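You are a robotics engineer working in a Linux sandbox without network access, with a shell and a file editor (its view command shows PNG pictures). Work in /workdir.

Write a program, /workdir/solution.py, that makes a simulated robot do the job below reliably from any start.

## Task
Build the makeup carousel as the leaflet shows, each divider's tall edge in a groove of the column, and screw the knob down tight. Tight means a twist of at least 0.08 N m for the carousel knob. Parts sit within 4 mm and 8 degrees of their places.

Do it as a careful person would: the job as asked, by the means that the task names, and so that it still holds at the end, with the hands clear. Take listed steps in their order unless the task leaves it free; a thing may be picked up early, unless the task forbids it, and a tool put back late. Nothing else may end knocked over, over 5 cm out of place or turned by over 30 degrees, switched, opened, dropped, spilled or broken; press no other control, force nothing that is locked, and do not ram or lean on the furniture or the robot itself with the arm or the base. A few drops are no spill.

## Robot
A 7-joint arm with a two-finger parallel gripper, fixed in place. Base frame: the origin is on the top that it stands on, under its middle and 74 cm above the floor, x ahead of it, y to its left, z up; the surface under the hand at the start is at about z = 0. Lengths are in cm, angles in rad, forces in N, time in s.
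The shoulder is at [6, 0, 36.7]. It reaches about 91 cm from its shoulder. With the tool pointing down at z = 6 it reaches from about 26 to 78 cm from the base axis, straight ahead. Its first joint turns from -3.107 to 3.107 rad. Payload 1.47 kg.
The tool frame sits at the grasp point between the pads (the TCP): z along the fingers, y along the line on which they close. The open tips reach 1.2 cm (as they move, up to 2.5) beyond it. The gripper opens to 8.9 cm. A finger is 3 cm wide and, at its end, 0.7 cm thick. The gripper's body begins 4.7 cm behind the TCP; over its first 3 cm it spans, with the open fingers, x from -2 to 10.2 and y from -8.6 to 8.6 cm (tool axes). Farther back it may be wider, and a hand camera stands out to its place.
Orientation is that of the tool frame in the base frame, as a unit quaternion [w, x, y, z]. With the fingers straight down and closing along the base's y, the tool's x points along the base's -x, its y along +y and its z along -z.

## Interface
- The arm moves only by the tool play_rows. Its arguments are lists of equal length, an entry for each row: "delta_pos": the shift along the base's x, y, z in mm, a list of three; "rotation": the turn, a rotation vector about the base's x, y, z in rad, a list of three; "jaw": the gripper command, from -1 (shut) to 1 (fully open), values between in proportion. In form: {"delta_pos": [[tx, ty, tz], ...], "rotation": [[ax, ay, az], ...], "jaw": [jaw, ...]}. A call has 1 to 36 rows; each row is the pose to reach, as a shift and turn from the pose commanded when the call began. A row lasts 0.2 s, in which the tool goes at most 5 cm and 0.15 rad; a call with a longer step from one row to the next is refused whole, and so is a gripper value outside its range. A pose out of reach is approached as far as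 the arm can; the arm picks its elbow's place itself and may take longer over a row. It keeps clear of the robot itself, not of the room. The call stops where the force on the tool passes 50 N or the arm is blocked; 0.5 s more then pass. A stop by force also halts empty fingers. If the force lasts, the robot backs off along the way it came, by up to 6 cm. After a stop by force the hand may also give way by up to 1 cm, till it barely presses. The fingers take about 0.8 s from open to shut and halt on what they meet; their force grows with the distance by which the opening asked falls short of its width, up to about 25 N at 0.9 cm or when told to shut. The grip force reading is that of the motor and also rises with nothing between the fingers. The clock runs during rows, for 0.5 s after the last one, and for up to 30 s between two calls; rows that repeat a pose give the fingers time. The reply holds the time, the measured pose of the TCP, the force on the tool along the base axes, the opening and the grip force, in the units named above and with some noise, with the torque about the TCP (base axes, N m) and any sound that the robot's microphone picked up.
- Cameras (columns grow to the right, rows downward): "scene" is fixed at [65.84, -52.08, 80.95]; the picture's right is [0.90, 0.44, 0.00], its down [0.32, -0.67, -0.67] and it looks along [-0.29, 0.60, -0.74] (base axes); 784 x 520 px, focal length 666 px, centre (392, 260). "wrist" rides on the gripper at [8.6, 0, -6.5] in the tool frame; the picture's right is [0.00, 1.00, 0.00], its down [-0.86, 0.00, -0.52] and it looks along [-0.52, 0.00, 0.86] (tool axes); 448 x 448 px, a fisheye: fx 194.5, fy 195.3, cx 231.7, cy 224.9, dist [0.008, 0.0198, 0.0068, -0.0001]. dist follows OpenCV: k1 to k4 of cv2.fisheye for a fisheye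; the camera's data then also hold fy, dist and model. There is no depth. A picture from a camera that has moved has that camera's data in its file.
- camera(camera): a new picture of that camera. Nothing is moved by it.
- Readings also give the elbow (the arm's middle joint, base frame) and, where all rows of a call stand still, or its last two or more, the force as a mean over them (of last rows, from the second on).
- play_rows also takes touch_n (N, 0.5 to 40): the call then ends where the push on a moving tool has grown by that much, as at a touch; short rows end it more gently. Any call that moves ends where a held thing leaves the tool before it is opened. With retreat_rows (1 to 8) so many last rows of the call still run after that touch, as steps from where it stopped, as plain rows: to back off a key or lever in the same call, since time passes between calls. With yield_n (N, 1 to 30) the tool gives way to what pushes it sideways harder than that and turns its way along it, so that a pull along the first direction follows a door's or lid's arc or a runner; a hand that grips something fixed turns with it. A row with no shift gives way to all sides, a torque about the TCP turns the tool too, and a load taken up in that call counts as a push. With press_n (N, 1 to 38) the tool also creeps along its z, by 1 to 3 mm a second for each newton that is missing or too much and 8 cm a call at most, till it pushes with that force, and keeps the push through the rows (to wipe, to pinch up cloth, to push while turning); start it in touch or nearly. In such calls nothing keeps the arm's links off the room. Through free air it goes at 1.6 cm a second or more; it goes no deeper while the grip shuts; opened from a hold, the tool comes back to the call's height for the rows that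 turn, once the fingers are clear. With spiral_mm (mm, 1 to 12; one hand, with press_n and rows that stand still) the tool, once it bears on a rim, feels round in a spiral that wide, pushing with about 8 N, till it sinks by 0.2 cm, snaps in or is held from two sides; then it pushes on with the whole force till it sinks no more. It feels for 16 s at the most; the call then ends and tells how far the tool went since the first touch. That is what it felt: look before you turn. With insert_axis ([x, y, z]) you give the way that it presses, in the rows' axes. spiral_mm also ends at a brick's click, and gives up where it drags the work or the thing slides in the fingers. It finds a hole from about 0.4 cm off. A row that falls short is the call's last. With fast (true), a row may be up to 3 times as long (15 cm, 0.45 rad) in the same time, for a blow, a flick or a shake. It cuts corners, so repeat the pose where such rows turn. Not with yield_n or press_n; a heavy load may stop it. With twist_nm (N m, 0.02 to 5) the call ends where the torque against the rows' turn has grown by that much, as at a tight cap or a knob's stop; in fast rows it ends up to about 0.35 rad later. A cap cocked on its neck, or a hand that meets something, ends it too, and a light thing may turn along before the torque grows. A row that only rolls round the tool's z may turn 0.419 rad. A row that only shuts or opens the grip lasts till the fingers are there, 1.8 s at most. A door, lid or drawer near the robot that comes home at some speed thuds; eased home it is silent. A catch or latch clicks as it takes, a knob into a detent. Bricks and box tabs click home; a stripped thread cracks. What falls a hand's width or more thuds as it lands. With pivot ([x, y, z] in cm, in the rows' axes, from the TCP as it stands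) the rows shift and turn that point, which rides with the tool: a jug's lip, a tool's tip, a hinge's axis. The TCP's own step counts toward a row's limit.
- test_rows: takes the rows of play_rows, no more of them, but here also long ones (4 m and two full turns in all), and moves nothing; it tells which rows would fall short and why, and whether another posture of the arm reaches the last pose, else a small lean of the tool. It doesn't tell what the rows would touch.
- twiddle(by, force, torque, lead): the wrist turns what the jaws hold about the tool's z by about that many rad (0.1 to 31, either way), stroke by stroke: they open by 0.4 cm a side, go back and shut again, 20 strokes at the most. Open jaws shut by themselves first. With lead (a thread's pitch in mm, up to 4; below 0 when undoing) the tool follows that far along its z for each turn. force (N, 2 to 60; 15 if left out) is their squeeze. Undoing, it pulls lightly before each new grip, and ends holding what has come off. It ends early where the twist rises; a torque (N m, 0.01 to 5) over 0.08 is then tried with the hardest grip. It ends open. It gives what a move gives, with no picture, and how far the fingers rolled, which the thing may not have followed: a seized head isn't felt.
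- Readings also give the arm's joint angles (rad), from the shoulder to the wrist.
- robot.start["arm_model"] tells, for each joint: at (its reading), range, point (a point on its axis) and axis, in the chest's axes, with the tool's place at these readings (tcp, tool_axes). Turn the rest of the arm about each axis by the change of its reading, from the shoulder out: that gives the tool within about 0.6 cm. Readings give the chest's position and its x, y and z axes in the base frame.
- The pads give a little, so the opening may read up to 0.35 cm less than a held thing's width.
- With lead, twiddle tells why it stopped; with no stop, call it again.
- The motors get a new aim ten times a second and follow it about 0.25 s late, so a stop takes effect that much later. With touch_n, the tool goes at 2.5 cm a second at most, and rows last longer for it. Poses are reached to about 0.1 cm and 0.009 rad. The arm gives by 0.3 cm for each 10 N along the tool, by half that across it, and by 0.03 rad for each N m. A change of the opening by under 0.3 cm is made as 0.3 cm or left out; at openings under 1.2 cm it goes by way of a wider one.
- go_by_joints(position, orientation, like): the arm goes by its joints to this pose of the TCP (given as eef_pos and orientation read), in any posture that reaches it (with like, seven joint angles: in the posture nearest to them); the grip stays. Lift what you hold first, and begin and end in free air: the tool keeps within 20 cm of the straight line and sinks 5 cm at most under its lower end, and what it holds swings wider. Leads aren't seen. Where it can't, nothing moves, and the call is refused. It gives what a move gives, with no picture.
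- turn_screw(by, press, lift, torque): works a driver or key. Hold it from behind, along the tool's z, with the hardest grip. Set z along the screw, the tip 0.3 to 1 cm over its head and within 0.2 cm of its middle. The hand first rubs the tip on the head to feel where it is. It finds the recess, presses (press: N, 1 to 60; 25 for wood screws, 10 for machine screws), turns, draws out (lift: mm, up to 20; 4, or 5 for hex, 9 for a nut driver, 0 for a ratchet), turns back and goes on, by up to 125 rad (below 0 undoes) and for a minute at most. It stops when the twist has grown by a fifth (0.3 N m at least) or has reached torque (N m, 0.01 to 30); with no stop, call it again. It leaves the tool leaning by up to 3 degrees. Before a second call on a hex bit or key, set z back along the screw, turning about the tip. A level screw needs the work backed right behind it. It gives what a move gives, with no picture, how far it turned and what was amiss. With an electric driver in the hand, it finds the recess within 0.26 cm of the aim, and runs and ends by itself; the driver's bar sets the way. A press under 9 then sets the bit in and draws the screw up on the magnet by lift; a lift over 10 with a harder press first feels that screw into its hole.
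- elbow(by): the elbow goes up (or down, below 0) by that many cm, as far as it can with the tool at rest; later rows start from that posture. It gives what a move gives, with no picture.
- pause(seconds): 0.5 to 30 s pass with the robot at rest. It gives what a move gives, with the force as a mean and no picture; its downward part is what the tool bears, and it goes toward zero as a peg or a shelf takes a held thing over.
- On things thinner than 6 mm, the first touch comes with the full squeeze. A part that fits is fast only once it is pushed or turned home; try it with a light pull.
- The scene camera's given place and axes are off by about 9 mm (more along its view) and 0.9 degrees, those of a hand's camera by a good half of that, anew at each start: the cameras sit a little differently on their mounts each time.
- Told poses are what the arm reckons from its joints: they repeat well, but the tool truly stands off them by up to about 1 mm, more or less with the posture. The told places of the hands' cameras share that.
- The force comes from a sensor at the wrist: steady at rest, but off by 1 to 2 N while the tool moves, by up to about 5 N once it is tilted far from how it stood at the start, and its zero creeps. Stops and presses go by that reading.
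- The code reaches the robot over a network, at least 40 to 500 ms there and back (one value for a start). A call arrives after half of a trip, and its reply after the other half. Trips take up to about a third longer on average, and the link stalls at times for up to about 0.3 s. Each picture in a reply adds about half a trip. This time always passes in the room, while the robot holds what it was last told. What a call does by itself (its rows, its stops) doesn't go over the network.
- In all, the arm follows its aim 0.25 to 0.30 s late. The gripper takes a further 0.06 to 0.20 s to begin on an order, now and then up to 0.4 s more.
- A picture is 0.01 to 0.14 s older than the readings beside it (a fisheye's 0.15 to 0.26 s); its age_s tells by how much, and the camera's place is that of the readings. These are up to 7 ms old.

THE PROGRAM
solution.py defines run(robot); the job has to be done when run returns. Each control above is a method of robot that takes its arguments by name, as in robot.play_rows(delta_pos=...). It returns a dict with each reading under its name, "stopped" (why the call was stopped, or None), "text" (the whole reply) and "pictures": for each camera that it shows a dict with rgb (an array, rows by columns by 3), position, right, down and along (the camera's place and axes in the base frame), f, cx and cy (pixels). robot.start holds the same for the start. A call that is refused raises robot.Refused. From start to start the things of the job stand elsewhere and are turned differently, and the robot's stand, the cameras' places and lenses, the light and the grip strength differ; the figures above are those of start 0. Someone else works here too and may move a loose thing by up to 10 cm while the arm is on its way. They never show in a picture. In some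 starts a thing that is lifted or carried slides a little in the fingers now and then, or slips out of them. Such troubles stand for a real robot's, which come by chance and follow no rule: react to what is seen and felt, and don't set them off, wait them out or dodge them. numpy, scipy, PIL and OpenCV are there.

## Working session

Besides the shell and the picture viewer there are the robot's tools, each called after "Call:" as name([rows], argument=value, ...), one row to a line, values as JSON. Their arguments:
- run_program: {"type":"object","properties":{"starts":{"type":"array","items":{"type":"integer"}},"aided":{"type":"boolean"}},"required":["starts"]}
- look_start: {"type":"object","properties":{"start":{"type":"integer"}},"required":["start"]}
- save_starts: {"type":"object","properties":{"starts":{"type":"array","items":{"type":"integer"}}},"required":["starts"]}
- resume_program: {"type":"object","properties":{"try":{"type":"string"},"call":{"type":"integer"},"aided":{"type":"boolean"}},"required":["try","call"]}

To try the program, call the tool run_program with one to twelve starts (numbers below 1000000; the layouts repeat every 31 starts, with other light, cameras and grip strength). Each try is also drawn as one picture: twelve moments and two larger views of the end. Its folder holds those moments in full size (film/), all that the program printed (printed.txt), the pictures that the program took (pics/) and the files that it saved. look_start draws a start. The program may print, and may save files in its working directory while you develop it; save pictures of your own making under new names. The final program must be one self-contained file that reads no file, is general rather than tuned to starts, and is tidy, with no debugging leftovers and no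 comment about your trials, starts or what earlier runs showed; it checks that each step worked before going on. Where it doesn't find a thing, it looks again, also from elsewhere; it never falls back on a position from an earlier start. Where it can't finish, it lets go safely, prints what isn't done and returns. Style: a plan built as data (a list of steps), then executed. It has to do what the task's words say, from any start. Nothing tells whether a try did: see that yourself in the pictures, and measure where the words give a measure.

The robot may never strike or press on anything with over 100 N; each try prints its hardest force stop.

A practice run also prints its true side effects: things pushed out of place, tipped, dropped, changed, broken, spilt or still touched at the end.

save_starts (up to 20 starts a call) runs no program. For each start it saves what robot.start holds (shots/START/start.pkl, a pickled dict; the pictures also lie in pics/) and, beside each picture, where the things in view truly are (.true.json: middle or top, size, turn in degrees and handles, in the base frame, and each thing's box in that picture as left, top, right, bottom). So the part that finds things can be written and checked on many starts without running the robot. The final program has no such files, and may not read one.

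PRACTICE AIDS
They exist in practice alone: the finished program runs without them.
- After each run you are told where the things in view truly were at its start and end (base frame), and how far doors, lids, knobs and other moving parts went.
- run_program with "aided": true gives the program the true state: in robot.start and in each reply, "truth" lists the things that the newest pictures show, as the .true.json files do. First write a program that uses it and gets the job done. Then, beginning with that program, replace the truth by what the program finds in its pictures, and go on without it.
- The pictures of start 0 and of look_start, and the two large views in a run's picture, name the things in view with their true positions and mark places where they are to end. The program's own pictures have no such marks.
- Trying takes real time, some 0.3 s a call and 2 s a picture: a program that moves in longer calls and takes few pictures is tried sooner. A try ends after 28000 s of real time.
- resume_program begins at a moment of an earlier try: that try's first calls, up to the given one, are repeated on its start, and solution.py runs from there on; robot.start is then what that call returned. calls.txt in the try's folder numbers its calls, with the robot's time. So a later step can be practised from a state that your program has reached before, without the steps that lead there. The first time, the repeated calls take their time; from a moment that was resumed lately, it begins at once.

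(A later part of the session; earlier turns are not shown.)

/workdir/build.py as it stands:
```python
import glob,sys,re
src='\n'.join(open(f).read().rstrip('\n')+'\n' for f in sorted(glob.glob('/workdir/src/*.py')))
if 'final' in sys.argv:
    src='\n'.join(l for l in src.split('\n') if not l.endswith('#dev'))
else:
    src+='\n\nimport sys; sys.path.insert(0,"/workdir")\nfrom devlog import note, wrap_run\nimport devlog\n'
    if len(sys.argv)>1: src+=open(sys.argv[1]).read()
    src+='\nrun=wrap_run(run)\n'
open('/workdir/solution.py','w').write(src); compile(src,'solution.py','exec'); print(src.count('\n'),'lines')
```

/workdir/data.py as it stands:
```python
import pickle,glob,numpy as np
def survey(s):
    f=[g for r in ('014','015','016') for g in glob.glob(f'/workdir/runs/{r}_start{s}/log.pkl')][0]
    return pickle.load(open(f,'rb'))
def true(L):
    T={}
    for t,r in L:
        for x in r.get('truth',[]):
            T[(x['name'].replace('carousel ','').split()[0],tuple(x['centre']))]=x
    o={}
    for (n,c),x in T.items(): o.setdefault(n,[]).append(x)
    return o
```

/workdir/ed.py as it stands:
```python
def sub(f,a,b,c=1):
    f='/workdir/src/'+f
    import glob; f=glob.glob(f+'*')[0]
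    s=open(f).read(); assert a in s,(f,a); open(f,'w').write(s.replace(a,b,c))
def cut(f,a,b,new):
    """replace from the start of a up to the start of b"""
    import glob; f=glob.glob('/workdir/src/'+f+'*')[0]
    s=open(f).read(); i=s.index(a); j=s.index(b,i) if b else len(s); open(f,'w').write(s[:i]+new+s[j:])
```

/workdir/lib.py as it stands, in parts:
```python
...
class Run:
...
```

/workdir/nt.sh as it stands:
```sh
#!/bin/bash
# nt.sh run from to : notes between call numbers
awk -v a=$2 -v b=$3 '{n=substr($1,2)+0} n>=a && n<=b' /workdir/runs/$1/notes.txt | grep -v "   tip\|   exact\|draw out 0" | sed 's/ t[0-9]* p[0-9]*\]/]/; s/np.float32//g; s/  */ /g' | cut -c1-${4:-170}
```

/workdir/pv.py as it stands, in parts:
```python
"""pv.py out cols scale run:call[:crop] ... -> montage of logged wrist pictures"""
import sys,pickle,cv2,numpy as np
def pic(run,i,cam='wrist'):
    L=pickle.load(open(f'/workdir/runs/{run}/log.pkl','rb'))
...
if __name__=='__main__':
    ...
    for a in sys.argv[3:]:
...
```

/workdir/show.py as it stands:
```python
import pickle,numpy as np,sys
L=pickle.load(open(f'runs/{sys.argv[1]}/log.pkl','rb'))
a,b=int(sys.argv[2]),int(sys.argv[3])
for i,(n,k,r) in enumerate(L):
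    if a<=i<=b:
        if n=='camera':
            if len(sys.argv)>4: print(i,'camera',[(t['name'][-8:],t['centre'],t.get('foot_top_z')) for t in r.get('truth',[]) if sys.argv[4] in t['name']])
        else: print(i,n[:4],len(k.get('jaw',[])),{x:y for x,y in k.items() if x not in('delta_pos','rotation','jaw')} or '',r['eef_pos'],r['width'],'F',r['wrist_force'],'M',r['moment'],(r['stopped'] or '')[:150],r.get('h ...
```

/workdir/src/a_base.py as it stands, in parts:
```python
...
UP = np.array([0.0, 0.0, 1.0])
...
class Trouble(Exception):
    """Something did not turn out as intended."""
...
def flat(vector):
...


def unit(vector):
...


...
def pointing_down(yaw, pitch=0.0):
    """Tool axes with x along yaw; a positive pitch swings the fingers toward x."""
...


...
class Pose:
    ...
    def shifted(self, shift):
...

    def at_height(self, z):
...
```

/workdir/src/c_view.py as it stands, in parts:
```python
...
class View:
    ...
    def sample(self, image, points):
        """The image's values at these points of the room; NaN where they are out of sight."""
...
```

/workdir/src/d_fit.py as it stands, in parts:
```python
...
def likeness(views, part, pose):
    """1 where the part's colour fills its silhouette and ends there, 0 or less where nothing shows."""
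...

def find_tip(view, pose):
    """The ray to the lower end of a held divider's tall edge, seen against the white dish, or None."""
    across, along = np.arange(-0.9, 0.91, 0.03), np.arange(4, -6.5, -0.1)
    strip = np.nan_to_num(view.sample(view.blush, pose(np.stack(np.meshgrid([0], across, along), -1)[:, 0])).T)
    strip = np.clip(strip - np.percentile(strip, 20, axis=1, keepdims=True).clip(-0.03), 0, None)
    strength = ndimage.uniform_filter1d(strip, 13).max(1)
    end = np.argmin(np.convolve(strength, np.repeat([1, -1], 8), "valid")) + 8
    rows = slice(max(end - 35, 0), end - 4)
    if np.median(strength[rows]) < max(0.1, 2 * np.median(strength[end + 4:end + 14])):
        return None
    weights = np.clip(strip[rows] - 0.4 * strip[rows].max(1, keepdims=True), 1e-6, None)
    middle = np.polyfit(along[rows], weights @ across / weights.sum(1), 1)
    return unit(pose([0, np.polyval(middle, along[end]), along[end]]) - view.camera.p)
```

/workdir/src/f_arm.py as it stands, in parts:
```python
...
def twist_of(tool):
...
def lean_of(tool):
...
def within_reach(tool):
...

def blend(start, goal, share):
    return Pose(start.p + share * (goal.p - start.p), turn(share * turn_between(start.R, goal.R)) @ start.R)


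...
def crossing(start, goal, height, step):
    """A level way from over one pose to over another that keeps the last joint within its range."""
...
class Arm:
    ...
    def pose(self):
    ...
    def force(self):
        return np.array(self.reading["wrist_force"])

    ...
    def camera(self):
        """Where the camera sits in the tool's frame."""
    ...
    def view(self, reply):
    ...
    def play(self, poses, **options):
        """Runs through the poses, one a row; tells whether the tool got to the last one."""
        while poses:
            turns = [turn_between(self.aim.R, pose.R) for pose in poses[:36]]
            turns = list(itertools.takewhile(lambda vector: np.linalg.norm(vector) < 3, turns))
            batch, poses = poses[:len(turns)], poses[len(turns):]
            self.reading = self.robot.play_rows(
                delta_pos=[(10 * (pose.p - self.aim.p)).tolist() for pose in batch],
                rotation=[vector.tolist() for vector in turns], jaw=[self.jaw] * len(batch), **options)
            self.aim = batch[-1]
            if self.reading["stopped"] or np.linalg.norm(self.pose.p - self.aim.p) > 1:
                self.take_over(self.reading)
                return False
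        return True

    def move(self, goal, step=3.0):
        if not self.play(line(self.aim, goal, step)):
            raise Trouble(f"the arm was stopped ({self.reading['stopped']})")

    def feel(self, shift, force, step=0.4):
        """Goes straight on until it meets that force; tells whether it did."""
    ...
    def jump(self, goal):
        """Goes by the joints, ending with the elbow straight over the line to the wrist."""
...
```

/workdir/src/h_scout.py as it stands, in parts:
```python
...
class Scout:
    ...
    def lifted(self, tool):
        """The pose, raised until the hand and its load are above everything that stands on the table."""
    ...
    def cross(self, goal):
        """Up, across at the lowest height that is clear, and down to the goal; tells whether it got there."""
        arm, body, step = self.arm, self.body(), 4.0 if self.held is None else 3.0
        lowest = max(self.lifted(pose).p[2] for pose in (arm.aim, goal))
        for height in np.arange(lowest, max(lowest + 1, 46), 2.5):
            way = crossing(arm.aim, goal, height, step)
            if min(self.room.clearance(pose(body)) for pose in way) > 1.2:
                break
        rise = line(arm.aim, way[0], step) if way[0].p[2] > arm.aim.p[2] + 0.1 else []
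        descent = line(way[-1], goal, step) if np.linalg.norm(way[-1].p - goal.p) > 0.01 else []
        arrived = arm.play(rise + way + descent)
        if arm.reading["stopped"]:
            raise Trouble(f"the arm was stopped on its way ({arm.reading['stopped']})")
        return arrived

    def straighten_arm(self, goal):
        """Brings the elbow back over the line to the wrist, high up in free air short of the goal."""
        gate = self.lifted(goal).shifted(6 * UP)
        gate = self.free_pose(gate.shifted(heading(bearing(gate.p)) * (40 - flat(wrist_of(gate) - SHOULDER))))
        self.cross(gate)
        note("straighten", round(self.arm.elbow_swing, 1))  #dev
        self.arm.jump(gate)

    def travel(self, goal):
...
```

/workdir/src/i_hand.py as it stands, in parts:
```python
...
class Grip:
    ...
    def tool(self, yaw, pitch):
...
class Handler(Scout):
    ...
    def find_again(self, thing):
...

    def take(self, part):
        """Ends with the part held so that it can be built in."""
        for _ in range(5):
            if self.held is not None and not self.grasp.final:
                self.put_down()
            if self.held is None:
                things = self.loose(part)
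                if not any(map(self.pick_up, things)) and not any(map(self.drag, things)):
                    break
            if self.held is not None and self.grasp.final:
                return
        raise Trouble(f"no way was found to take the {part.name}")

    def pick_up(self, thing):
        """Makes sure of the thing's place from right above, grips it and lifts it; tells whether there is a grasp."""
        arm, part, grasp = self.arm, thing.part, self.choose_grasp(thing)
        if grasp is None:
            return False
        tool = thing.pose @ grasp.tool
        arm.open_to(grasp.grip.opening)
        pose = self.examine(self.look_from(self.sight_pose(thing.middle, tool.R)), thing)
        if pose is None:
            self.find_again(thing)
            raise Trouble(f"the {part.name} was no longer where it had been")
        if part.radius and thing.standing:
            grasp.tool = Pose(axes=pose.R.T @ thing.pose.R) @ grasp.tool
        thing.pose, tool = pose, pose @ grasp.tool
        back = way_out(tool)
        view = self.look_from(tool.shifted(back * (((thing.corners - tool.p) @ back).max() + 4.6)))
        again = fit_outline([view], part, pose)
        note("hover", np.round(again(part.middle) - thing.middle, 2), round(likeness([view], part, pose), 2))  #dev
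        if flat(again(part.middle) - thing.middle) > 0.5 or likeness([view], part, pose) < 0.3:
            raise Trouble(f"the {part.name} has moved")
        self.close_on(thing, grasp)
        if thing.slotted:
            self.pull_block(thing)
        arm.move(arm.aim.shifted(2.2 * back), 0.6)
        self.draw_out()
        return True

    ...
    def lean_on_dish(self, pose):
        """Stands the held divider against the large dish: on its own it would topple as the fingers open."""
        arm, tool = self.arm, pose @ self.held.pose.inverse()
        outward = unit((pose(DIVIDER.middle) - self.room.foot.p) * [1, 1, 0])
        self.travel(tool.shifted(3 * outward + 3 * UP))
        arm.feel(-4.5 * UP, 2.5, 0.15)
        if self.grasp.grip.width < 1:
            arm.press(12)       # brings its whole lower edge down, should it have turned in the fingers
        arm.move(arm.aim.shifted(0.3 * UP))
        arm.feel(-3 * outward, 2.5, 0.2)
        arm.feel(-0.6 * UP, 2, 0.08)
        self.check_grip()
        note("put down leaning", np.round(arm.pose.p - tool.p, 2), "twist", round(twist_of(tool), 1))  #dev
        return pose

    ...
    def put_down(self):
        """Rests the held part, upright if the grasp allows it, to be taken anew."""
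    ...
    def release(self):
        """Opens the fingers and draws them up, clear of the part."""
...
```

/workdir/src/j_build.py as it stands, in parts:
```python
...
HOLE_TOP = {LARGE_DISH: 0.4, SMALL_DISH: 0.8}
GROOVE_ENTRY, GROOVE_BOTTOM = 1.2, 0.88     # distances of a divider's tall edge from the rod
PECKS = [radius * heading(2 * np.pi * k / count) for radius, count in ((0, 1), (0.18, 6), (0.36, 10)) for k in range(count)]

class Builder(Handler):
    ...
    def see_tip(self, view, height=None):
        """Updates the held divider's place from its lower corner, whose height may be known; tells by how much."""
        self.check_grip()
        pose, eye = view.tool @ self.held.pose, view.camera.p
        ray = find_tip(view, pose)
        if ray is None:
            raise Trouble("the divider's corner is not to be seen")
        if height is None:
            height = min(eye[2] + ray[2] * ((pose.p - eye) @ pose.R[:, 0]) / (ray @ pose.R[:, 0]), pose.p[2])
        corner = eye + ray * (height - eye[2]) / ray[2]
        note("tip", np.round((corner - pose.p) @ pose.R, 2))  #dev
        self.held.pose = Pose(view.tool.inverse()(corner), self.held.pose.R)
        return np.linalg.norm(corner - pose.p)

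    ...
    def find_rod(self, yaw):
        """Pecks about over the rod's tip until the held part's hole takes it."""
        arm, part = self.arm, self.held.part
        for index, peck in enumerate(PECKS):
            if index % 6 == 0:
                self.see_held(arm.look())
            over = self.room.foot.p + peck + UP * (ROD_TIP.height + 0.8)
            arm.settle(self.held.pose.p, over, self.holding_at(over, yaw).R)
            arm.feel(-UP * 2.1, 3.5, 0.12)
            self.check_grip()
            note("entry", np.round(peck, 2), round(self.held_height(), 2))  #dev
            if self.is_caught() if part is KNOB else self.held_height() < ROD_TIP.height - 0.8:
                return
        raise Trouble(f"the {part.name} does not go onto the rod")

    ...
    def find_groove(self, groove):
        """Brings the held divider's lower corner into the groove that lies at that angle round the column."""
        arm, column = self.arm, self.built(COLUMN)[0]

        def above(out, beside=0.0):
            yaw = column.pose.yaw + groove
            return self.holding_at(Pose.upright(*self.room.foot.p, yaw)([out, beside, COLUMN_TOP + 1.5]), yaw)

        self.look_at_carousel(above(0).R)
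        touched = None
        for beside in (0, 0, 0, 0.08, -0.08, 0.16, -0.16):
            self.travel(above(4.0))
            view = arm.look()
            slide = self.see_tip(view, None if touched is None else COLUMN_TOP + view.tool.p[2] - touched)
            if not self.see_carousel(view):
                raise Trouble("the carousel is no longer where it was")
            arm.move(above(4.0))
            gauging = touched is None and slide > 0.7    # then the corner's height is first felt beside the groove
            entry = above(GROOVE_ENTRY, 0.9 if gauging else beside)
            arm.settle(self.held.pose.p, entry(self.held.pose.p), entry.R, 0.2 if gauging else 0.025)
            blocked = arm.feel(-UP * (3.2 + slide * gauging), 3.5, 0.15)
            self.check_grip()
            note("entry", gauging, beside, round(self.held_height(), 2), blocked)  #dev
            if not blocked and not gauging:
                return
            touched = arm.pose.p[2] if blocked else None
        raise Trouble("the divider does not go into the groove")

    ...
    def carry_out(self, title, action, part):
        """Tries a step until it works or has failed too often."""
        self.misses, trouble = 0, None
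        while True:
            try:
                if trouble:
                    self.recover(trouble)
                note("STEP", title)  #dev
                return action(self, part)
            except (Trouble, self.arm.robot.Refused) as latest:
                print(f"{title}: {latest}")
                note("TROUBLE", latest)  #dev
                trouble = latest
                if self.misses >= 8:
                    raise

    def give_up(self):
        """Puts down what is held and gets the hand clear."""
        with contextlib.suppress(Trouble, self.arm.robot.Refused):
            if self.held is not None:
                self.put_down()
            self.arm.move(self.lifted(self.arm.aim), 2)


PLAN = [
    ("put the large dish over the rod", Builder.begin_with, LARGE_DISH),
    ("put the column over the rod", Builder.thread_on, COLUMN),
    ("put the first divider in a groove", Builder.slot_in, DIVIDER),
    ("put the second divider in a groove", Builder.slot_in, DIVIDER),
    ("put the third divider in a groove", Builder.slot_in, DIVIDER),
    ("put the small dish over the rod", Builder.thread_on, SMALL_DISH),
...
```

Call:
run_program(starts=[23,24,25,26,27,83], aided=true)

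```text
start 23: the program ran to its end; ended at 739 s after 307 calls; force stops 0; side effects: none; picture: runs/032_start23/film.png
truly, at the start (base frame, cm): carousel foot middle [56.2, 1.6, 7.1], turned 50.0 degrees; large carousel dish middle [37.2, 14.3, 1.4], turned 135.0 degrees; grooved column middle [44.3, 34.5, 5.0], turned -111.0 degrees; carousel divider middle [55.7, -23.6, 5.4], turned -114.0 degrees; carousel divider middle [60.2, -25.6, 5.4], turned -114.0 degrees; carousel divider middle [64.8, -27.7, 5.4], turned -114.0 degrees; small carousel dish middle [39.7, -9.5, 1.2], turned -32.0 degrees; carousel knob middle [47.3, 24.1, 1.7], turned 42.0 degrees; slotted block middle [60.2, -25.6, 1.1], turned -24.0 degrees; leaflet middle [72.5, 21.2, 13.3], turned -45.0 degrees
truly, at the end (base frame, cm): large carousel dish middle [56.2, 1.6, 3.2], turned 112.0 degrees; carousel divider middle [51.2, 1.4, 7.0], turned -178.0 degrees; carousel divider middle [58.9, -2.7, 7.0], turned -57.0 degrees; small carousel dish middle [56.2, 1.6, 13.4], turned -16.0 degrees; carousel knob middle [56.2, 1.6, 14.7], turned 171.0 degrees; leaflet middle [72.5, 21.2, 13.3], turned -45.0 degrees; slotted block middle [60.1, -25.6, 1.1], turned -24.0 degrees
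The carousel is built and its knob is tight.

start 24: the program ran to its end; ended at 756 s after 322 calls; force stops 0; side effects: none; picture: runs/032_start24/film.png
truly, at the start (base frame, cm): carousel foot middle [50.2, 6.8, 7.1], turned -16.0 degrees; large carousel dish middle [26.0, 16.2, 1.4], turned 144.0 degrees; grooved column middle [44.7, 27.5, 5.0], turned -23.0 degrees; carousel divider middle [52.4, -14.8, 5.4], turned -172.0 degrees; carousel divider middle [53.2, -19.8, 5.4], turned -172.0 degrees; carousel divider middle [53.9, -24.7, 5.4], turned -172.0 degrees; small carousel dish middle [68.6, -4.6, 1.2], turned 91.0 degrees; carousel knob middle [31.4, -7.2, 1.7], turned 131.0 degrees; leaflet middle [64.7, 29.0, 13.3], turned -45.0 degrees; slotted block middle [53.2, -19.8, 1.1], turned -82.0 degrees
truly, at the end (base frame, cm): large carousel dish middle [51.9, 13.6, 3.2], turned 135.0 degrees; grooved column middle [51.9, 13.6, 7.2], turned 5.0 degrees; carousel divider middle [47.8, 10.7, 7.0], turned -145.0 degrees; carousel divider middle [56.5, 11.5, 7.0], turned -25.0 degrees; small carousel dish middle [51.9, 13.6, 13.4], turned 110.0 degrees; carousel knob middle [52.0, 13.6, 14.7], turned 163.0 degrees; leaflet middle [64.7, 29.0, 13.3], turned -45.0 degrees; slotted block middle [53.2, -19.8, 1.1], turned -82.0 degrees
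The carousel is built and its knob is tight.

start 25: the program ran to its end; ended at 741 s after 288 calls; force stops 0; side effects: none; picture: runs/032_start25/film.png
truly, at the start (base frame, cm): carousel foot middle [35.5, 34.1, 7.1], turned 39.0 degrees; large carousel dish middle [29.0, 7.5, 1.4], turned -168.0 degrees; grooved column middle [29.2, 51.5, 5.0], turned -140.0 degrees; carousel divider middle [54.2, 38.6, 5.4], turned -22.0 degrees; carousel divider middle [56.1, 43.2, 5.4], turned -22.0 degrees; carousel divider middle [57.9, 47.9, 5.4], turned -22.0 degrees; small carousel dish middle [44.9, 52.8, 1.2], turned 129.0 degrees; carousel knob middle [43.7, 21.7, 1.7], turned 77.0 degrees; leaflet middle [11.4, 55.1, 13.3], turned 45.0 degrees; slotted block middle [56.1, 43.2, 1.1], turned 68.0 degrees
truly, at the end (base frame, cm): large carousel dish middle [35.5, 34.1, 3.2], turned -173.0 degrees; grooved column middle [35.5, 34.0, 7.2], turned -118.0 degrees; carousel divider middle [39.9, 31.6, 7.0], turned -29.0 degrees; carousel divider middle [35.3, 39.0, 7.0], turned 93.0 degrees; small carousel dish middle [35.6, 34.1, 13.4], turned 126.0 degrees; carousel knob middle [35.5, 34.1, 14.7], turned -171.0 degrees; slotted block middle [56.0, 43.1, 1.1], turned 68.0 degrees; leaflet middle [11.4, 55.1, 13.3], turned 45.0 degrees
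The carousel is built and its knob is tight.

start 26: the program ran to its end; ended at 746 s after 288 calls; force stops 0; side effects: none; picture: runs/032_start26/film.png
truly, at the start (base frame, cm): carousel foot middle [50.6, -2.5, 7.1], turned 123.0 degrees; large carousel dish middle [30.9, 10.7, 1.4], turned 135.0 degrees; grooved column middle [57.1, 10.9, 5.0], turned 155.0 degrees; carousel divider middle [50.5, -24.9, 5.4], turned -109.0 degrees; carousel divider middle [55.3, -26.6, 5.4], turned -109.0 degrees; carousel divider middle [60.0, -28.2, 5.4], turned -109.0 degrees; small carousel dish middle [72.9, -18.3, 1.2], turned 93.0 degrees; carousel knob middle [40.2, -19.2, 1.7], turned 92.0 degrees; leaflet middle [74.2, 15.9, 13.3], turned -49.0 degrees
truly, at the end (base frame, cm): large carousel dish middle [50.6, -2.5, 3.2], turned 111.0 degrees; carousel divider middle [45.8, -0.9, 7.0], turned 160.0 degrees; carousel divider middle [51.7, -7.4, 7.0], turned -77.0 degrees; carousel divider middle [54.3, 0.9, 7.0], turned 43.0 degrees; small carousel dish middle [50.6, -2.6, 13.4], turned 96.0 degrees; carousel knob middle [50.6, -2.5, 14.7], turned 122.0 degrees; leaflet middle [74.2, 15.9, 13.3], turned -49.0 degrees; slotted block middle [55.2, -26.6, 1.1], turned -20.0 degrees
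The carousel is built and its knob is tight.

start 27: the program ran to its end; ended at 821 s after 349 calls; force stops 0; side effects: none; picture: runs/032_start27/film.png
truly, at the start (base frame, cm): carousel foot middle [44.6, -1.0, 7.1], turned 90.0 degrees; large carousel dish middle [26.9, 19.2, 1.4], turned 121.0 degrees; grooved column middle [58.1, 12.7, 5.0], turned -148.0 degrees; carousel divider middle [51.1, -20.0, 5.4], turned -158.0 degrees; carousel divider middle [53.0, -24.6, 5.4], turned -158.0 degrees; carousel divider middle [54.9, -29.2, 5.4], turned -158.0 degrees; small carousel dish middle [63.9, -13.3, 1.2], turned 140.0 degrees; carousel knob middle [48.3, 21.6, 1.7], turned 137.0 degrees; slotted block middle [53.0, -24.6, 1.1], turned -68.0 degrees
truly, at the end (base frame, cm): large carousel dish middle [44.7, -0.9, 3.2], turned 103.0 degrees; carousel divider middle [39.7, -2.3, 7.0], turned -165.0 degrees; carousel divider middle [46.1, 3.9, 7.0], turned 74.0 degrees; carousel divider middle [48.1, -4.7, 7.0], turned -47.0 degrees; small carousel dish middle [44.6, -1.0, 13.4], turned 163.0 degrees; carousel knob middle [44.6, -1.0, 14.7], turned -92.0 degrees; slotted block middle [52.9, -24.5, 1.1], turned -67.0 degrees; leaflet middle [70.8, 21.5, 13.3], turned -48.0 degrees
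put the third divider in a groove: it slipped out of the fingers
The carousel is built and its knob is tight.

start 83: the program ran to its end; ended at 775 s after 345 calls; force stops 0; side effects: mc divider2 is still touched; picture: runs/032_start83/film.png
truly, at the start (base frame, cm): carousel foot middle [52.6, -17.3, 7.1], turned 74.0 degrees; large carousel dish middle [28.3, -10.7, 1.4], turned 156.0 degrees; grooved column middle [43.0, 11.6, 5.0], turned -143.0 degrees; carousel divider middle [72.5, -7.9, 5.4], turned -111.0 degrees; carousel divider middle [77.2, -9.7, 5.4], turned -111.0 degrees; carousel divider middle [81.8, -11.5, 5.4], turned -111.0 degrees; small carousel dish middle [77.2, 6.2, 1.2], turned -62.0 degrees; carousel knob middle [57.9, 7.4, 1.7], turned -45.0 degrees; leaflet middle [49.7, 26.3, 13.3], turned 0.0 degrees
truly, at the end (base frame, cm): carousel foot middle [52.6, -17.3, 7.1], turned 74.0 degrees; large carousel dish middle [52.6, -17.4, 3.2], turned 177.0 degrees; grooved column middle [52.6, -17.3, 7.2], turned 175.0 degrees; carousel divider middle [48.5, -14.3, 7.0], turned 144.0 degrees; carousel divider middle [52.0, -22.2, 7.0], turned -98.0 degrees; carousel divider middle [44.9, 2.2, 27.4], turned -18.0 degrees; small carousel dish middle [77.2, 6.2, 1.2], turned -62.0 degrees; carousel knob middle [57.9, 7.4, 1.7], turned -45.0 degrees; leaflet middle [49.7, 26.3, 13.3], turned 0.0 degrees; slotted block middle [73.5, -7.8, 1.1], turned -24.0 degrees
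put the large dish over the rod: the large dish has moved
put the third divider in a groove: the divider's corner is not to be seen
put the third divider in a groove: the divider's corner is not to be seen
put the third divider in a groove: the divider's corner is not to be seen
put the third divider in a groove: the divider has moved
put the third divider in a groove: the divider has moved
put the third divider in a groove: the divider has moved
put the third divider in a groove: the divider has moved
put the third divider in a groove: the divider was no longer where it had been
put the third divider in a groove: it found no way there; nothing moved
Stopping because it found no way there; nothing moved. Not done: put the third divider in a groove; put the small dish over the rod; set the knob on the rod; screw the knob down tight.
```

```bash
cd /workdir && ./nt.sh 032_start83 185 346 220 | head -90; grep "pulled" runs/032_start83/notes.txt
```

```text
[186] examine divider [-0.28 0.22 0. ] 0.85
[190] hover [ 0.05 -0.03 0. ] 0.87
[192] gripped 0.39 [ 0.01 -0.02 -0.04]
[197] carousel large dish [-0.02 -0.15 0.26] 1.0 0.64
[197] column [0.03 0.1 2.2 ] 2.4 1.0
[201] TRUE-EST divider [-0.11 -0.01 -0.02] tilt 0
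[201] TROUBLE the divider's corner is not to be seen
[202] STEP put the third divider in a groove
[205] carousel large dish [-0.04 -0.08 0.25] 1.0 0.65
[205] column [0.02 0.11 2.2 ] 0.8 0.98
[209] TRUE-EST divider [-0.16 -0.03 -0.03] tilt 0
[209] TROUBLE the divider's corner is not to be seen
[210] STEP put the third divider in a groove
[213] carousel large dish [-0.04 -0.11 0.26] 1.0 0.65
[213] column [0.03 0.11 2.2 ] -0.4 1.0
[217] TRUE-EST divider [-0.13 -0.02 0.01] tilt 0
[217] TROUBLE the divider's corner is not to be seen
[218] STEP put the third divider in a groove
[218] grasp divider -0.86 (-3.6, 0, 7.0) 0.0 True False twist -0.95
[225] put down leaning [ 3.03 1.03 -0.07] twist -1.0
[228] grasp divider -0.16 (-3.6, 0, 7.0) 0.0 True False twist -0.95
[232] examine divider [-0.3 -0.66 0. ] 0.51
[236] hover [-0.1 0.57 0. ] 0.18
[236] TROUBLE the divider has moved
[241] carousel large dish [ 0.02 -0.07 0.04] 0.96 0.72
[241] column [0.01 0.11 2.2 ] -0.0 0.97
[241] STEP put the third divider in a groove
[241] grasp divider -1.47 (-3.6, 0, 7.0) 0.16 True False twist -1.0
[245] examine divider [-0.01 -0.15 -0. ] 0.51
[249] hover [-0.18 -1.34 0. ] 0.2
[249] TROUBLE the divider has moved
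[251] STEP put the third divider in a groove
[251] grasp divider -1.06 (-3.6, 0, 7.0) 0.0 True False twist -1.01
[255] examine divider [-0.03 0.06 0. ] 0.52
[259] hover [-2.78 10.09 0. ] 0.17
[259] TROUBLE the divider has moved
[264] carousel large dish [-0.02 -0.06 0.06] 0.98 0.71
[264] column [0.02 0.11 2.2 ] 0.1 0.97
[264] STEP put the third divider in a groove
[264] grasp divider -1.65 (-3.6, 0, 7.0) 0.16 True False twist -1.02
[268] examine divider [-0.02 0.08 0. ] 0.52
[272] hover [-2.04 5.91 0. ] 0.19
[272] TROUBLE the divider has moved
[274] STEP put the third divider in a groove
[274] grasp divider -1.64 (-3.6, 0, 7.0) 0.0 True False twist -1.01
[278] examine divider [-0.04 -0.11 0. ] 0.49
[288] matches [((0.95), [63.5, -13.5, 3.1], (0.66)), ((0.95), [63.5, -13.5, 3.1], (0.66)), ((0.95), [63.5, -13.5, 3.1], (0.66))]
[297] matches [((0.8), [63.8, -13.8, 3.3], (0.21)), ((0.8), [63.8, -13.8, 3.6], (0.24)), ((0.8), [63.7, -13.8, 3.4], (0.21))]
[297] RESTING divider [([48.6, -14.2, 7.0], 0, [2.2, 11.8]), ([52.0, -22.2, 7.0], 0, [2.2, 11.8]), ([63.4, -13.5, 3.3], 48, [0.0, 6.7])] EST (array([ 63.76, -13.79, 3.39]), array([-0.54, 0.81, 0.21]))
[297] TROUBLE the divider was no longer where it had been
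[302] carousel large dish [-0.01 -0.12 0.06] 0.98 0.73
[302] column [0.03 0.1 2.2 ] -0.5 0.97
[302] STEP put the third divider in a groove
[302] grasp divider -inf
[302] drags [([-7.0, 14.0], (4.6)), ([-9.0, 12.0], (4.1)), ([-2.0, 10.0], (3.8))]
[302] drag [-6.5 13.5 0. ] [ 66.8 -13.8 4.4] [ 0. 0. -1.]
[318] matches [((0.95), [63.0, -10.9, 2.9], (0.6)), ((0.95), [63.0, -10.9, 2.9], (0.6)), ((0.95), [63.0, -10.9, 2.9], (0.6))]
[327] matches [((0.93), [63.0, -10.9, 2.9], (0.59)), ((0.93), [63.0, -10.9, 2.9], (0.59)), ((0.93), [63.0, -10.9, 2.9], (0.59))]
[327] RESTING divider [([48.5, -14.3, 7.0], 0, [2.2, 11.8]), ([52.0, -22.2, 7.0], 0, [2.2, 11.8]), ([62.9, -10.9, 3.0], 54, [0.0, 6.0])] EST (array([ 62.95, -10.9 , 3.11]), array([ 0.03, -0.81, 0.59]))
[327] grasp divider -5.91 (0, -4.1, 3.8) 1.41 False False twist -2.33
[331] examine divider [-0.06 -0.04 0. ] 0.93
[335] hover [-0.07 -0.02 0. ] 0.9
[337] gripped 8.27 [-0.09 0.13 -0.19]
[338] spot [38.7 4.2 3.8] 11.9 1.41
[341] straighten 1.1
[341] REFUSED go_by_joints it found no way there; nothing moved
[341] TROUBLE it found no way there; nothing moved
[341] spot [36. 1.4 3.8] 11.6 1.41
[343] straighten 1.4
[343] REFUSED go_by_joints it found no way there; nothing moved
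[120 t272 p25] pulled block [-3.69  1.42  0.02]
```

```bash
cd /workdir && ./nt.sh 032_start83 178 186 220; python pv.py 3 1.0 032_start83:201 032_start83:209 032_start83:232; python show.py 032_start83 218 227
```

```text
[182] confirm divider [ 0.05 0. -0.32] 0.82
[182] STEP put the third divider in a groove
[182] grasp divider 1.09 (-3.6, 0, 7.0) 0.47 True False twist 1.36
[186] examine divider [-0.28 0.22 0. ] 0.85
218 play 4  [60.23, -14.06, 25.11] 0.39 F [1.2, -0.4, -2.0] M [0.04, 0.29, -0.07]  
219 play 23  [64.01, -12.89, 25.03] 0.39 F [-0.5, -1.2, -0.4] M [0.12, -0.04, 0.06]  
220 play 28 {'touch_n': 5} [64.06, -12.9, 11.14] 0.39 F [-0.5, -0.8, -0.5] M [0.08, -0.04, 0.04]  
221 play 30 {'touch_n': 2.5} [64.09, -12.89, 8.13] 0.39 F [-0.3, -1.1, 0.5] M [0.13, -0.06, 0.05] stopped in row 22: the force on the tool changed by as much as was asked; the commanded pose now lies on the row's line, as far along as the tool got 
222 play 12 {'press_n': 12, 'yield_n': 2, 'insert_axis': [0, 0, -1]} [64.26, -12.95, 8.07] 0.39 F [-1.0, -2.3, 11.1] M [0.34, -0.07, 0.04]  
223 play 1  [64.23, -12.94, 8.06] 0.39 F [0.3, -2.9, 7.3] M [0.25, -0.11, 0.01]  
224 play 16 {'touch_n': 2.5} [64.23, -12.89, 8.06] 0.39 F [-0.6, -1.1, 0.7] M [0.22, -0.04, 0.07] stopped in row 1: the force on the tool changed by as much as was asked; the commanded pose now lies on the row's line, as far along as the tool got 
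225 play 8 {'touch_n': 2} [64.23, -12.91, 8.06] 0.39 F [-0.3, -1.4, 0.5] M [0.17, -0.05, 0.06] stopped in row 3: the force on the tool changed by as much as was asked; the commanded pose now lies on the row's line, as far along as the tool got 
226 play 1  [64.23, -12.91, 8.05] 2.18 F [-0.6, -1.3, 0.0] M [0.14, -0.04, 0.06]  
227 play 4  [63.5, -13.21, 11.96] 2.18 F [-0.6, -1.3, -0.1] M [0.13, -0.05, 0.06]  
```

View /workdir/tmp/o.png

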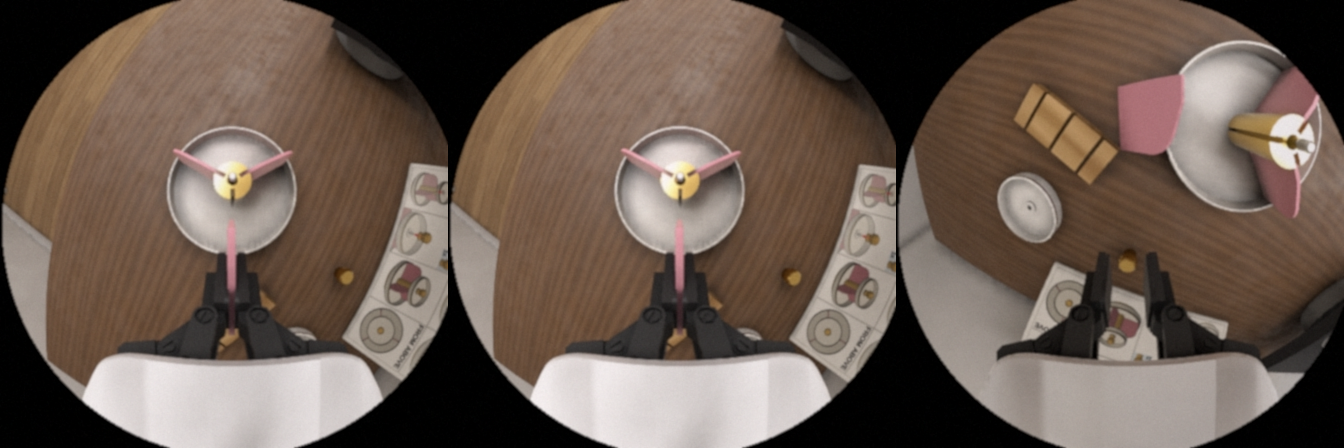

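```bash
cd /workdir && python - <<'E'
from lib import *
R=Run('032_start83')
for i in range(221,226): print(i,R.L[i][1].get('delta_pos')[-1],R.L[i][2]['text'][:420].replace('\n',' | '))
for i,(n,k,r) in enumerate(R.L[:130]):
    if 'press_n' in k or 'press_n' in R.L[i-1][1] or 'press_n' in R.L[i-2][1]or 'press_n' in R.L[i-3][1]: print(i,k.get('delta_pos')[-1],r['eef_pos'],r['wrist_force'],k.get('press_n'))
E
grep "gripped" runs/032_start83/notes.txt runs/032_start23/notes.txt | cut -c1-100
```

```text
221 [0.0, 0.0, -45.0] time_s: 484.6 | eef_pos: [64.09, -12.89, 8.13] | orientation: [0.065, 0.784, -0.568, 0.24] | wrist_force: [-0.3, -1.1, 0.5] | moment: [0.13, -0.06, 0.05] | width: 0.39 | grasp_force: 25.5 | joint angles: [0.431, 0.808, -0.586, 2.037, 0.082, 0.08, 1.239] | elbow: [29.19, 7.52, 53.8] | joints allow a turn about the tool's z of: [2.618, -5.236] | chest position: [-0.0, 0.0, 36.71] | chest axes: [[1.0, 0.0, 0.0], [0.0, 1.0, 0.0], [0.0, 0.0, 1
222 [0.0, 0.0, 0.0] time_s: 487.9 | eef_pos: [64.26, -12.95, 8.07] | orientation: [0.063, 0.782, -0.568, 0.248] | wrist_force: [-1.0, -2.3, 11.1] | mean force: [-1.83, -1.42, 10.45] | moment: [0.34, -0.07, 0.04] | width: 0.39 | grasp_force: 25.9 | joint angles: [0.44, 0.82, -0.593, 2.037, 0.087, 0.059, 1.246] | elbow: [29.29, 7.7, 53.5] | joints allow a turn about the tool's z of: [2.618, -5.236] | chest position: [-0.01, 0.0, 36.71] | chest axes: [[1.0, 0.0, 
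223 [0.0, 0.0, 3.000000000000007] time_s: 489.1 | eef_pos: [64.23, -12.94, 8.06] | orientation: [0.062, 0.782, -0.568, 0.249] | wrist_force: [0.3, -2.9, 7.3] | moment: [0.25, -0.11, 0.01] | width: 0.39 | grasp_force: 25.6 | joint angles: [0.44, 0.82, -0.593, 2.04, 0.087, 0.054, 1.246] | elbow: [29.29, 7.7, 53.5] | joints allow a turn about the tool's z of: [2.618, -5.236] | chest position: [-0.0, 0.0, 36.71] | chest axes: [[1.0, 0.0, 0.0002], [0.0, 1.0, -0.0001], [-0.0002
224 [-28.076904710338084, -10.568226998252701, 0.0] time_s: 490.1 | eef_pos: [64.23, -12.89, 8.06] | orientation: [0.063, 0.782, -0.567, 0.249] | wrist_force: [-0.6, -1.1, 0.7] | moment: [0.22, -0.04, 0.07] | width: 0.39 | grasp_force: 25.6 | joint angles: [0.442, 0.82, -0.593, 2.04, 0.087, 0.054, 1.246] | elbow: [29.31, 7.8, 53.51] | joints allow a turn about the tool's z of: [2.618, -5.236] | chest position: [-0.0, 0.0, 36.71] | chest axes: [[1.0, 0.0, 0.0], [0.0, 1.0, 0.0], [0.0, 0.0, 1
225 [0.0, 0.0, -5.9999999999999964] time_s: 491.5 | eef_pos: [64.23, -12.91, 8.06] | orientation: [0.063, 0.782, -0.567, 0.249] | wrist_force: [-0.3, -1.4, 0.5] | moment: [0.17, -0.05, 0.06] | width: 0.39 | grasp_force: 25.5 | joint angles: [0.442, 0.82, -0.593, 2.04, 0.089, 0.054, 1.246] | elbow: [29.31, 7.8, 53.51] | joints allow a turn about the tool's z of: [2.618, -5.236] | chest position: [-0.0, 0.0, 36.71] | chest axes: [[1.0, 0.0, 0.0], [0.0, 1.0, 0.0], [0.0, 0.0, 1
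99 [0.0, 0.0, 0.0] [52.63, -17.31, 17.23] [0.0, -0.2, -1.1] 10
100 [0.0, 0.0, 0.0] [52.64, -17.29, 12.16] [-0.5, -0.1, -1.4] 10
101 [0.0, 0.0, 0.0] [52.62, -17.31, 11.57] [-1.1, -0.7, 7.7] 10
102 [0.0, 0.0, 0.0] [52.62, -17.31, 11.56] [-0.1, -0.5, 8.9] 10
103 [0.0, 0.0, 0.0] [52.58, -17.31, 11.56] [-0.1, -0.1, -0.2] None
104 [-0.009620736672673047, -0.02434516672693121, 39.99999143442763] [52.32, -17.17, 14.94] [-0.3, -0.3, -0.1] None
105 [0.0, 0.0, 24.985433401515635] [52.36, -17.18, 17.43] [-0.6, -0.6, -0.2] None
runs/032_start83/notes.txt:[59 t138 p15] gripped 0.47 [-0.05  0.03 -0.01]
runs/032_start83/notes.txt:[87 t200 p20] gripped 3.98 [-0.01  0.   -0.01]
runs/032_start83/notes.txt:[119 t267 p25] gripped 0.39 [-0.3   0.14 -0.66]
runs/032_start83/notes.txt:[157 t346 p30] gripped 0.39 [-0.02  0.02 -0.01]
runs/032_start83/notes.txt:[192 t419 p35] gripped 0.39 [ 0.01 -0.02 -0.04]
runs/032_start83/notes.txt:[337 t745 p67] gripped 8.27 [-0.09  0.13 -0.19]
runs/032_start23/notes.txt:[50 t115 p13] gripped 0.44 [ 0.01  0.04 -0.04]
runs/032_start23/notes.txt:[78 t172 p18] gripped 3.96 [ 0.01  0.03 -0.01]
runs/032_start23/notes.txt:[113 t237 p23] gripped 0.39 [-0.29 -0.03 -0.72]
runs/032_start23/notes.txt:[153 t310 p28] gripped 0.39 [ 0.01 -0.02 -0.02]
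runs/032_start23/notes.txt:[188 t376 p33] gripped 0.39 [ 0.   -0.01 -0.01]
runs/032_start23/notes.txt:[230 t464 p39] gripped 0.55 [ 0.02  0.02 -0.01]
runs/032_start23/notes.txt:[266 t528 p44] gripped 2.97 [ 0.06 -0.03 -0.03]
```

```bash
cd /workdir && python - <<'E'
from ed import *
cut('d_','def find_tip(view, pose):',None,'''def find_tip(view, pose):
    """The ray to the lower end of a held divider's tall edge, seen against the white dish, or None."""
    across, along = np.arange(-0.9, 0.91, 0.03), np.arange(1.3, -2, -0.03)
    strip = np.nan_to_num(view.sample(view.blush, pose(np.stack(np.meshgrid(along, across, [0]), -1)[:, :, 0])).T)
    strip = np.clip(strip - np.percentile(strip, 20, axis=1, keepdims=True).clip(-0.03), 0, None)
    strength = ndimage.uniform_filter1d(strip, 13).max(1)
    end = np.argmin(np.convolve(strength, np.repeat([1, -1], 8), "valid")) + 8
    rows = slice(max(end - 35, 0), end - 4)
    if np.median(strength[rows]) < max(0.1, 2 * np.median(strength[end + 4:end + 14])):
        return None
    weights = np.clip(strip[rows] - 0.4 * strip[rows].max(1, keepdims=True), 1e-6, None)
    middle = np.polyfit(along[rows], weights @ across / weights.sum(1), 1)
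    return unit(pose([along[end], np.polyval(middle, along[end]), 0]) - view.camera.p)
''')
sub('j_','''        if height is None:
            height = min(''','''        if height is None and (pose.p - eye) @ pose.R[:, 0] < 3:
            height = pose.p[2] - 2.5    # a slide can't be seen from right over the edge, so a long one is assumed
        elif height is None:
            height = min(''')
sub('f_','''            raise Trouble(f"the arm was stopped ({self.reading['stopped']})")
''','''            raise Trouble(f"the arm was stopped ({self.reading['stopped'] or 'out of reach'})")
        if np.linalg.norm(self.pose.p - self.aim.p) > 0.2:      # a press has left the commanded pose elsewhere
            self.aim = self.pose
''')
sub('i_','''        arm.move(arm.aim.shifted(0.3 * UP))
        arm.feel(-3 * outward''','''        clear = arm.pose.p[2] + 0.3
        arm.move(arm.aim.shifted(1.5 * UP))
        arm.move(arm.aim.at_height(clear))
        arm.feel(-3 * outward''')
sub('i_','''        if pose is None:
            self.find_again(thing)
            raise Trouble(f"the {part.name} was no longer where it had been")
''','''        self.expect(thing, pose is not None)
''')
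sub('i_','''        if flat(again(part.middle) - thing.middle) > 0.5 or likeness([view], part, pose) < 0.3:
            raise Trouble(f"the {part.name} has moved")
''','''        self.expect(thing, flat(again(part.middle) - thing.middle) < 0.5 and likeness([view], part, pose) > 0.3)
''')
sub('i_','''    def take(self, part):''','''    def expect(self, thing, seen):
        if not seen:
            self.find_again(thing)
            raise Trouble(f"the {thing.part.name} was no longer where it had been")

    def take(self, part):''')
sub('f_','''def blend(start, goal, share):''','''def plumb(tool):
    return within_reach(Pose(tool.p, pointing_down(tool.yaw)))


def blend(start, goal, share):''')
sub('h_','''        for height in np.arange(lowest, max(lowest + 1, 46), 2.5):
            way = crossing(arm.aim, goal, height, step)
''','''        stages = [arm.aim, goal]
        if max(map(lean_of, stages)) > 0.5 and abs(twist_of(goal) - twist_of(arm.aim)) > 0.4:
            stages[1:1] = map(plumb, stages[:])     # turning a leaning tool would flip the wrist
        lowest = max(self.lifted(pose).p[2] for pose in stages)
        for height in np.arange(lowest, max(lowest + 1, 46), 2.5):
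            way = [pose for leg in zip(stages, stages[1:]) for pose in crossing(*leg, height, step)]
''')
sub('h_','''        lowest = max(self.lifted(pose).p[2] for pose in (arm.aim, goal))
''','')
sub('h_','''        gate = self.lifted(goal).shifted(6 * UP)
''','''        gate = self.lifted(plumb(goal) if lean_of(goal) > 0.5 else goal).shifted(6 * UP)
''')
sub('h_','''        self.arm.jump(gate)
''','''        with contextlib.suppress(self.arm.robot.Refused):
            self.arm.jump(gate)
''')
sub('j_',"if self.misses >= 8:","if self.misses >= 12:")
cut('j_','    def give_up(self):','PLAN = [','''    def give_up(self):
        """Puts down what is held, if need be right where the hand is, and gets the hand clear."""
        arm = self.arm
        with contextlib.suppress(Trouble, arm.robot.Refused):
            if self.held is not None:
                self.put_down()
        with contextlib.suppress(Trouble, arm.robot.Refused):
            if self.held is not None:
                arm.feel(-UP * arm.pose.p[2], 3)
                self.release()
            arm.move(self.lifted(arm.aim), 2)


''')
E
cat t2.py | head -40
```

```text
from lib import *
import glob,os,lib
E=[]
for d in sorted(glob.glob('runs/02[1-4]_*')):
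    try: R=Run(os.path.basename(d))
    except Exception as e: continue
    for i in R.calls('TRUE-EST divider'):
        v=R.view(i); T=R.truth(i,'carousel divider',v.tool.p)
        yaw=v.tool.yaw+np.pi
        for slide in (0,):
            P=Pose.upright(*T['centre'],yaw)@Pose([-4.1,0,-4.8])
            nom=Pose.upright(*v.tool([0,0,1.4]),yaw)@Pose([-3.6,0,-7.0])
            ray=find_tip(v,nom)
            if ray is None: print(R.name,i,'NONE',np.round(P.p-nom.p,1)); continue
            c=v.camera.p+ray*(P.p[2]-v.camera.p[2])/ray[2]; e=(c-P.p)@P.R; E.append(e)
            if abs(e[0])>.25 or abs(e[1])>.2: print(R.name,i,np.round(e,2),np.round(P.p-nom.p,1),T['tilt'])
E=np.array(E); print(len(E),np.median(E,0),E.std(0))
```

```bash
cd /workdir && sed -i "s#glob.glob('runs/02\[1-4\]_\*')#glob.glob('runs/02[3-5]_*')+glob.glob('runs/03*')#" t2.py && python t2.py 2>&1 | tail -30
```

```text
024_start21 154 [ 0.32 -0.1   0.  ] [ 0.1  1.  -2.1] 1
024_start21 162 [ 0.72 -0.06 -0.  ] [ 0.1  1.  -2.1] 1
025_start5 234 NONE [-1.2  0.3 -2.3]
025_start5 242 NONE [-1.2  0.3 -2.2]
152 [ 0.02002627 -0.01552846  0.        ] [8.96609600e-02 5.04971300e-02 5.93028057e-16]
```

```bash
cd /workdir && python pv.py 4 2.0 025_start5:234:152,130,312,330 025_start5:242:152,130,312,330 024_start21:154:152,130,312,330 024_start21:162:152,130,312,330; grep -n "tip \[" runs/025_start5/notes.txt | grep -v "   tip" | cut -c1-80
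```

```text
48:[118 t236 p25] tip [ 0.    0.03 -0.3 ]
67:[152 t297 p30] tip [ 0.03 -0.02 -0.  ]
86:[184 t364 p35] tip [-0.   -0.03 -4.  ]
```

View /workdir/tmp/o.png

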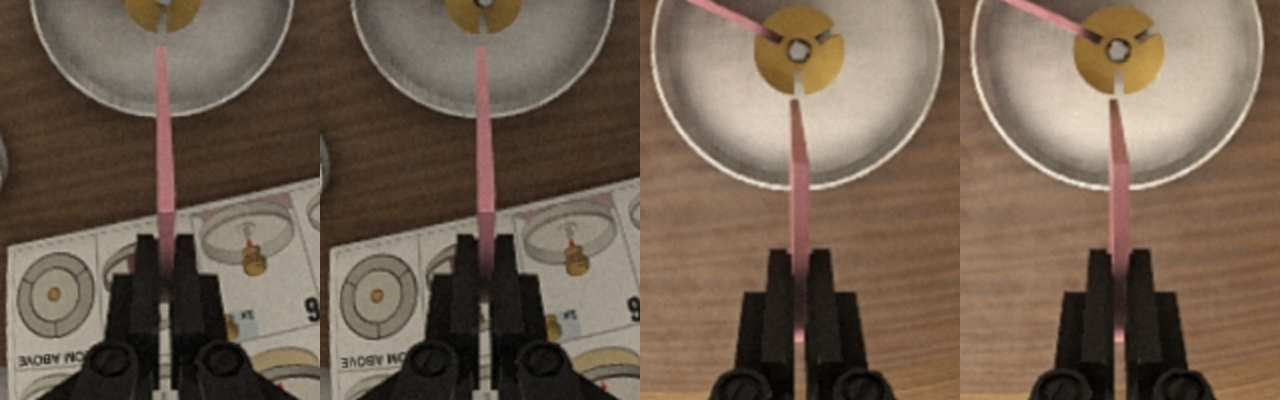

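```bash
cd /workdir && python - <<'E'
from ed import *
sub('d_',"np.arange(1.3, -2, -0.03)","np.arange(1.3, -2.7, -0.03)")
sub('j_',"GROOVE_ENTRY, GROOVE_BOTTOM = 1.2, 0.88     # distances of a divider's tall edge from the rod\n","""GROOVE_BOTTOM = 0.88                        # from the rod's axis
GROOVE_PECKS = [(1.3, 0)] * 3 + [(1.6, beside) for beside in (0, 0.08, -0.08, 0.16, -0.16)]
""")
sub('j_',"for beside in (0, 0, 0, 0.08, -0.08, 0.16, -0.16):","for out, beside in GROOVE_PECKS:")
sub('j_',"entry = above(GROOVE_ENTRY, 0.9 if gauging else beside)","entry = above(1.2, 0.9) if gauging else above(out, beside)")
sub('j_',"\nPECKS =","\nROD_PECKS =")
sub('j_',"enumerate(PECKS)","enumerate(ROD_PECKS)")
E
python t2.py 2>&1 | tail -30; python build.py x3.py
```

```text
024_start21 154 [ 0.32 -0.1   0.  ] [ 0.1  1.  -2.1] 1
024_start21 162 [ 0.72 -0.06 -0.  ] [ 0.1  1.  -2.1] 1
025_start5 234 [-0.69 -0.12  0.  ] [-1.2  0.3 -2.3] 13
025_start5 242 [-0.76 -0.13  0.  ] [-1.2  0.3 -2.2] 13
154 [ 0.01918396 -0.01598017  0.        ] [1.23117797e-01 5.16730777e-02 5.89178013e-16]
1932 lines
```

Call:
run_program(starts=[83,70], aided=true)

```text
start 83: the program ran to its end; ended at 1380 s after 572 calls; force stops 0; side effects: none; picture: runs/033_start83/film.png
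truly, at the start (base frame, cm): carousel foot middle [52.6, -17.3, 7.1], turned 74.0 degrees; large carousel dish middle [28.3, -10.7, 1.4], turned 156.0 degrees; grooved column middle [43.0, 11.6, 5.0], turned -143.0 degrees; carousel divider middle [72.5, -7.9, 5.4], turned -111.0 degrees; carousel divider middle [77.2, -9.7, 5.4], turned -111.0 degrees; carousel divider middle [81.8, -11.5, 5.4], turned -111.0 degrees; small carousel dish middle [77.2, 6.2, 1.2], turned -62.0 degrees; carousel knob middle [57.9, 7.4, 1.7], turned -45.0 degrees; leaflet middle [49.7, 26.3, 13.3], turned 0.0 degrees
truly, at the end (base frame, cm): large carousel dish middle [52.6, -17.2, 3.2], turned 136.0 degrees; carousel divider middle [47.9, -15.6, 7.0], turned 160.0 degrees; carousel divider middle [56.5, -14.1, 7.0], turned 39.0 degrees; carousel divider middle [53.3, -22.2, 7.0], turned -82.0 degrees; small carousel dish middle [52.6, -17.3, 13.4], turned -130.0 degrees; carousel knob middle [52.6, -17.3, 14.7], turned -13.0 degrees; slotted block middle [73.6, -8.3, 1.1], turned -20.0 degrees
put the large dish over the rod: the large dish was no longer where it had been
put the third divider in a groove: the divider's corner is not to be seen
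put the third divider in a groove: the divider's corner is not to be seen
put the third divider in a groove: the divider's corner is not to be seen
set the knob on the rod: the knob does not go onto the rod
The carousel is built and its knob is tight.

start 70: the program ran to its end; ended at 668 s after 288 calls; force stops 0; side effects: none; picture: runs/033_start70/film.png
truly, at the start (base frame, cm): carousel foot middle [47.3, 3.3, 7.1], turned 83.0 degrees; large carousel dish middle [24.4, 15.4, 1.4], turned -176.0 degrees; grooved column middle [29.4, 33.8, 5.0], turned -142.0 degrees; carousel divider middle [69.0, 15.7, 5.4], turned -86.0 degrees; carousel divider middle [74.0, 16.0, 5.4], turned -86.0 degrees; carousel divider middle [79.0, 16.3, 5.4], turned -86.0 degrees; small carousel dish middle [45.6, 30.3, 1.2], turned 30.0 degrees; carousel knob middle [66.6, 4.9, 1.7], turned 69.0 degrees; leaflet middle [47.1, 51.5, 13.3], turned 0.0 degrees; slotted block middle [74.0, 16.0, 1.1], turned 4.0 degrees
truly, at the end (base frame, cm): large carousel dish middle [47.1, 3.4, 3.2], turned 144.0 degrees; carousel divider middle [42.1, 4.2, 7.0], turned 170.0 degrees; carousel divider middle [48.9, -1.4, 7.0], turned -69.0 degrees; carousel divider middle [50.3, 7.2, 7.0], turned 51.0 degrees; small carousel dish middle [47.1, 3.3, 13.4], turned -7.0 degrees; carousel knob middle [47.1, 3.4, 14.7], turned 60.0 degrees; slotted block middle [71.3, 15.8, 1.1], turned 3.0 degrees
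The carousel is built and its knob is tight.
```

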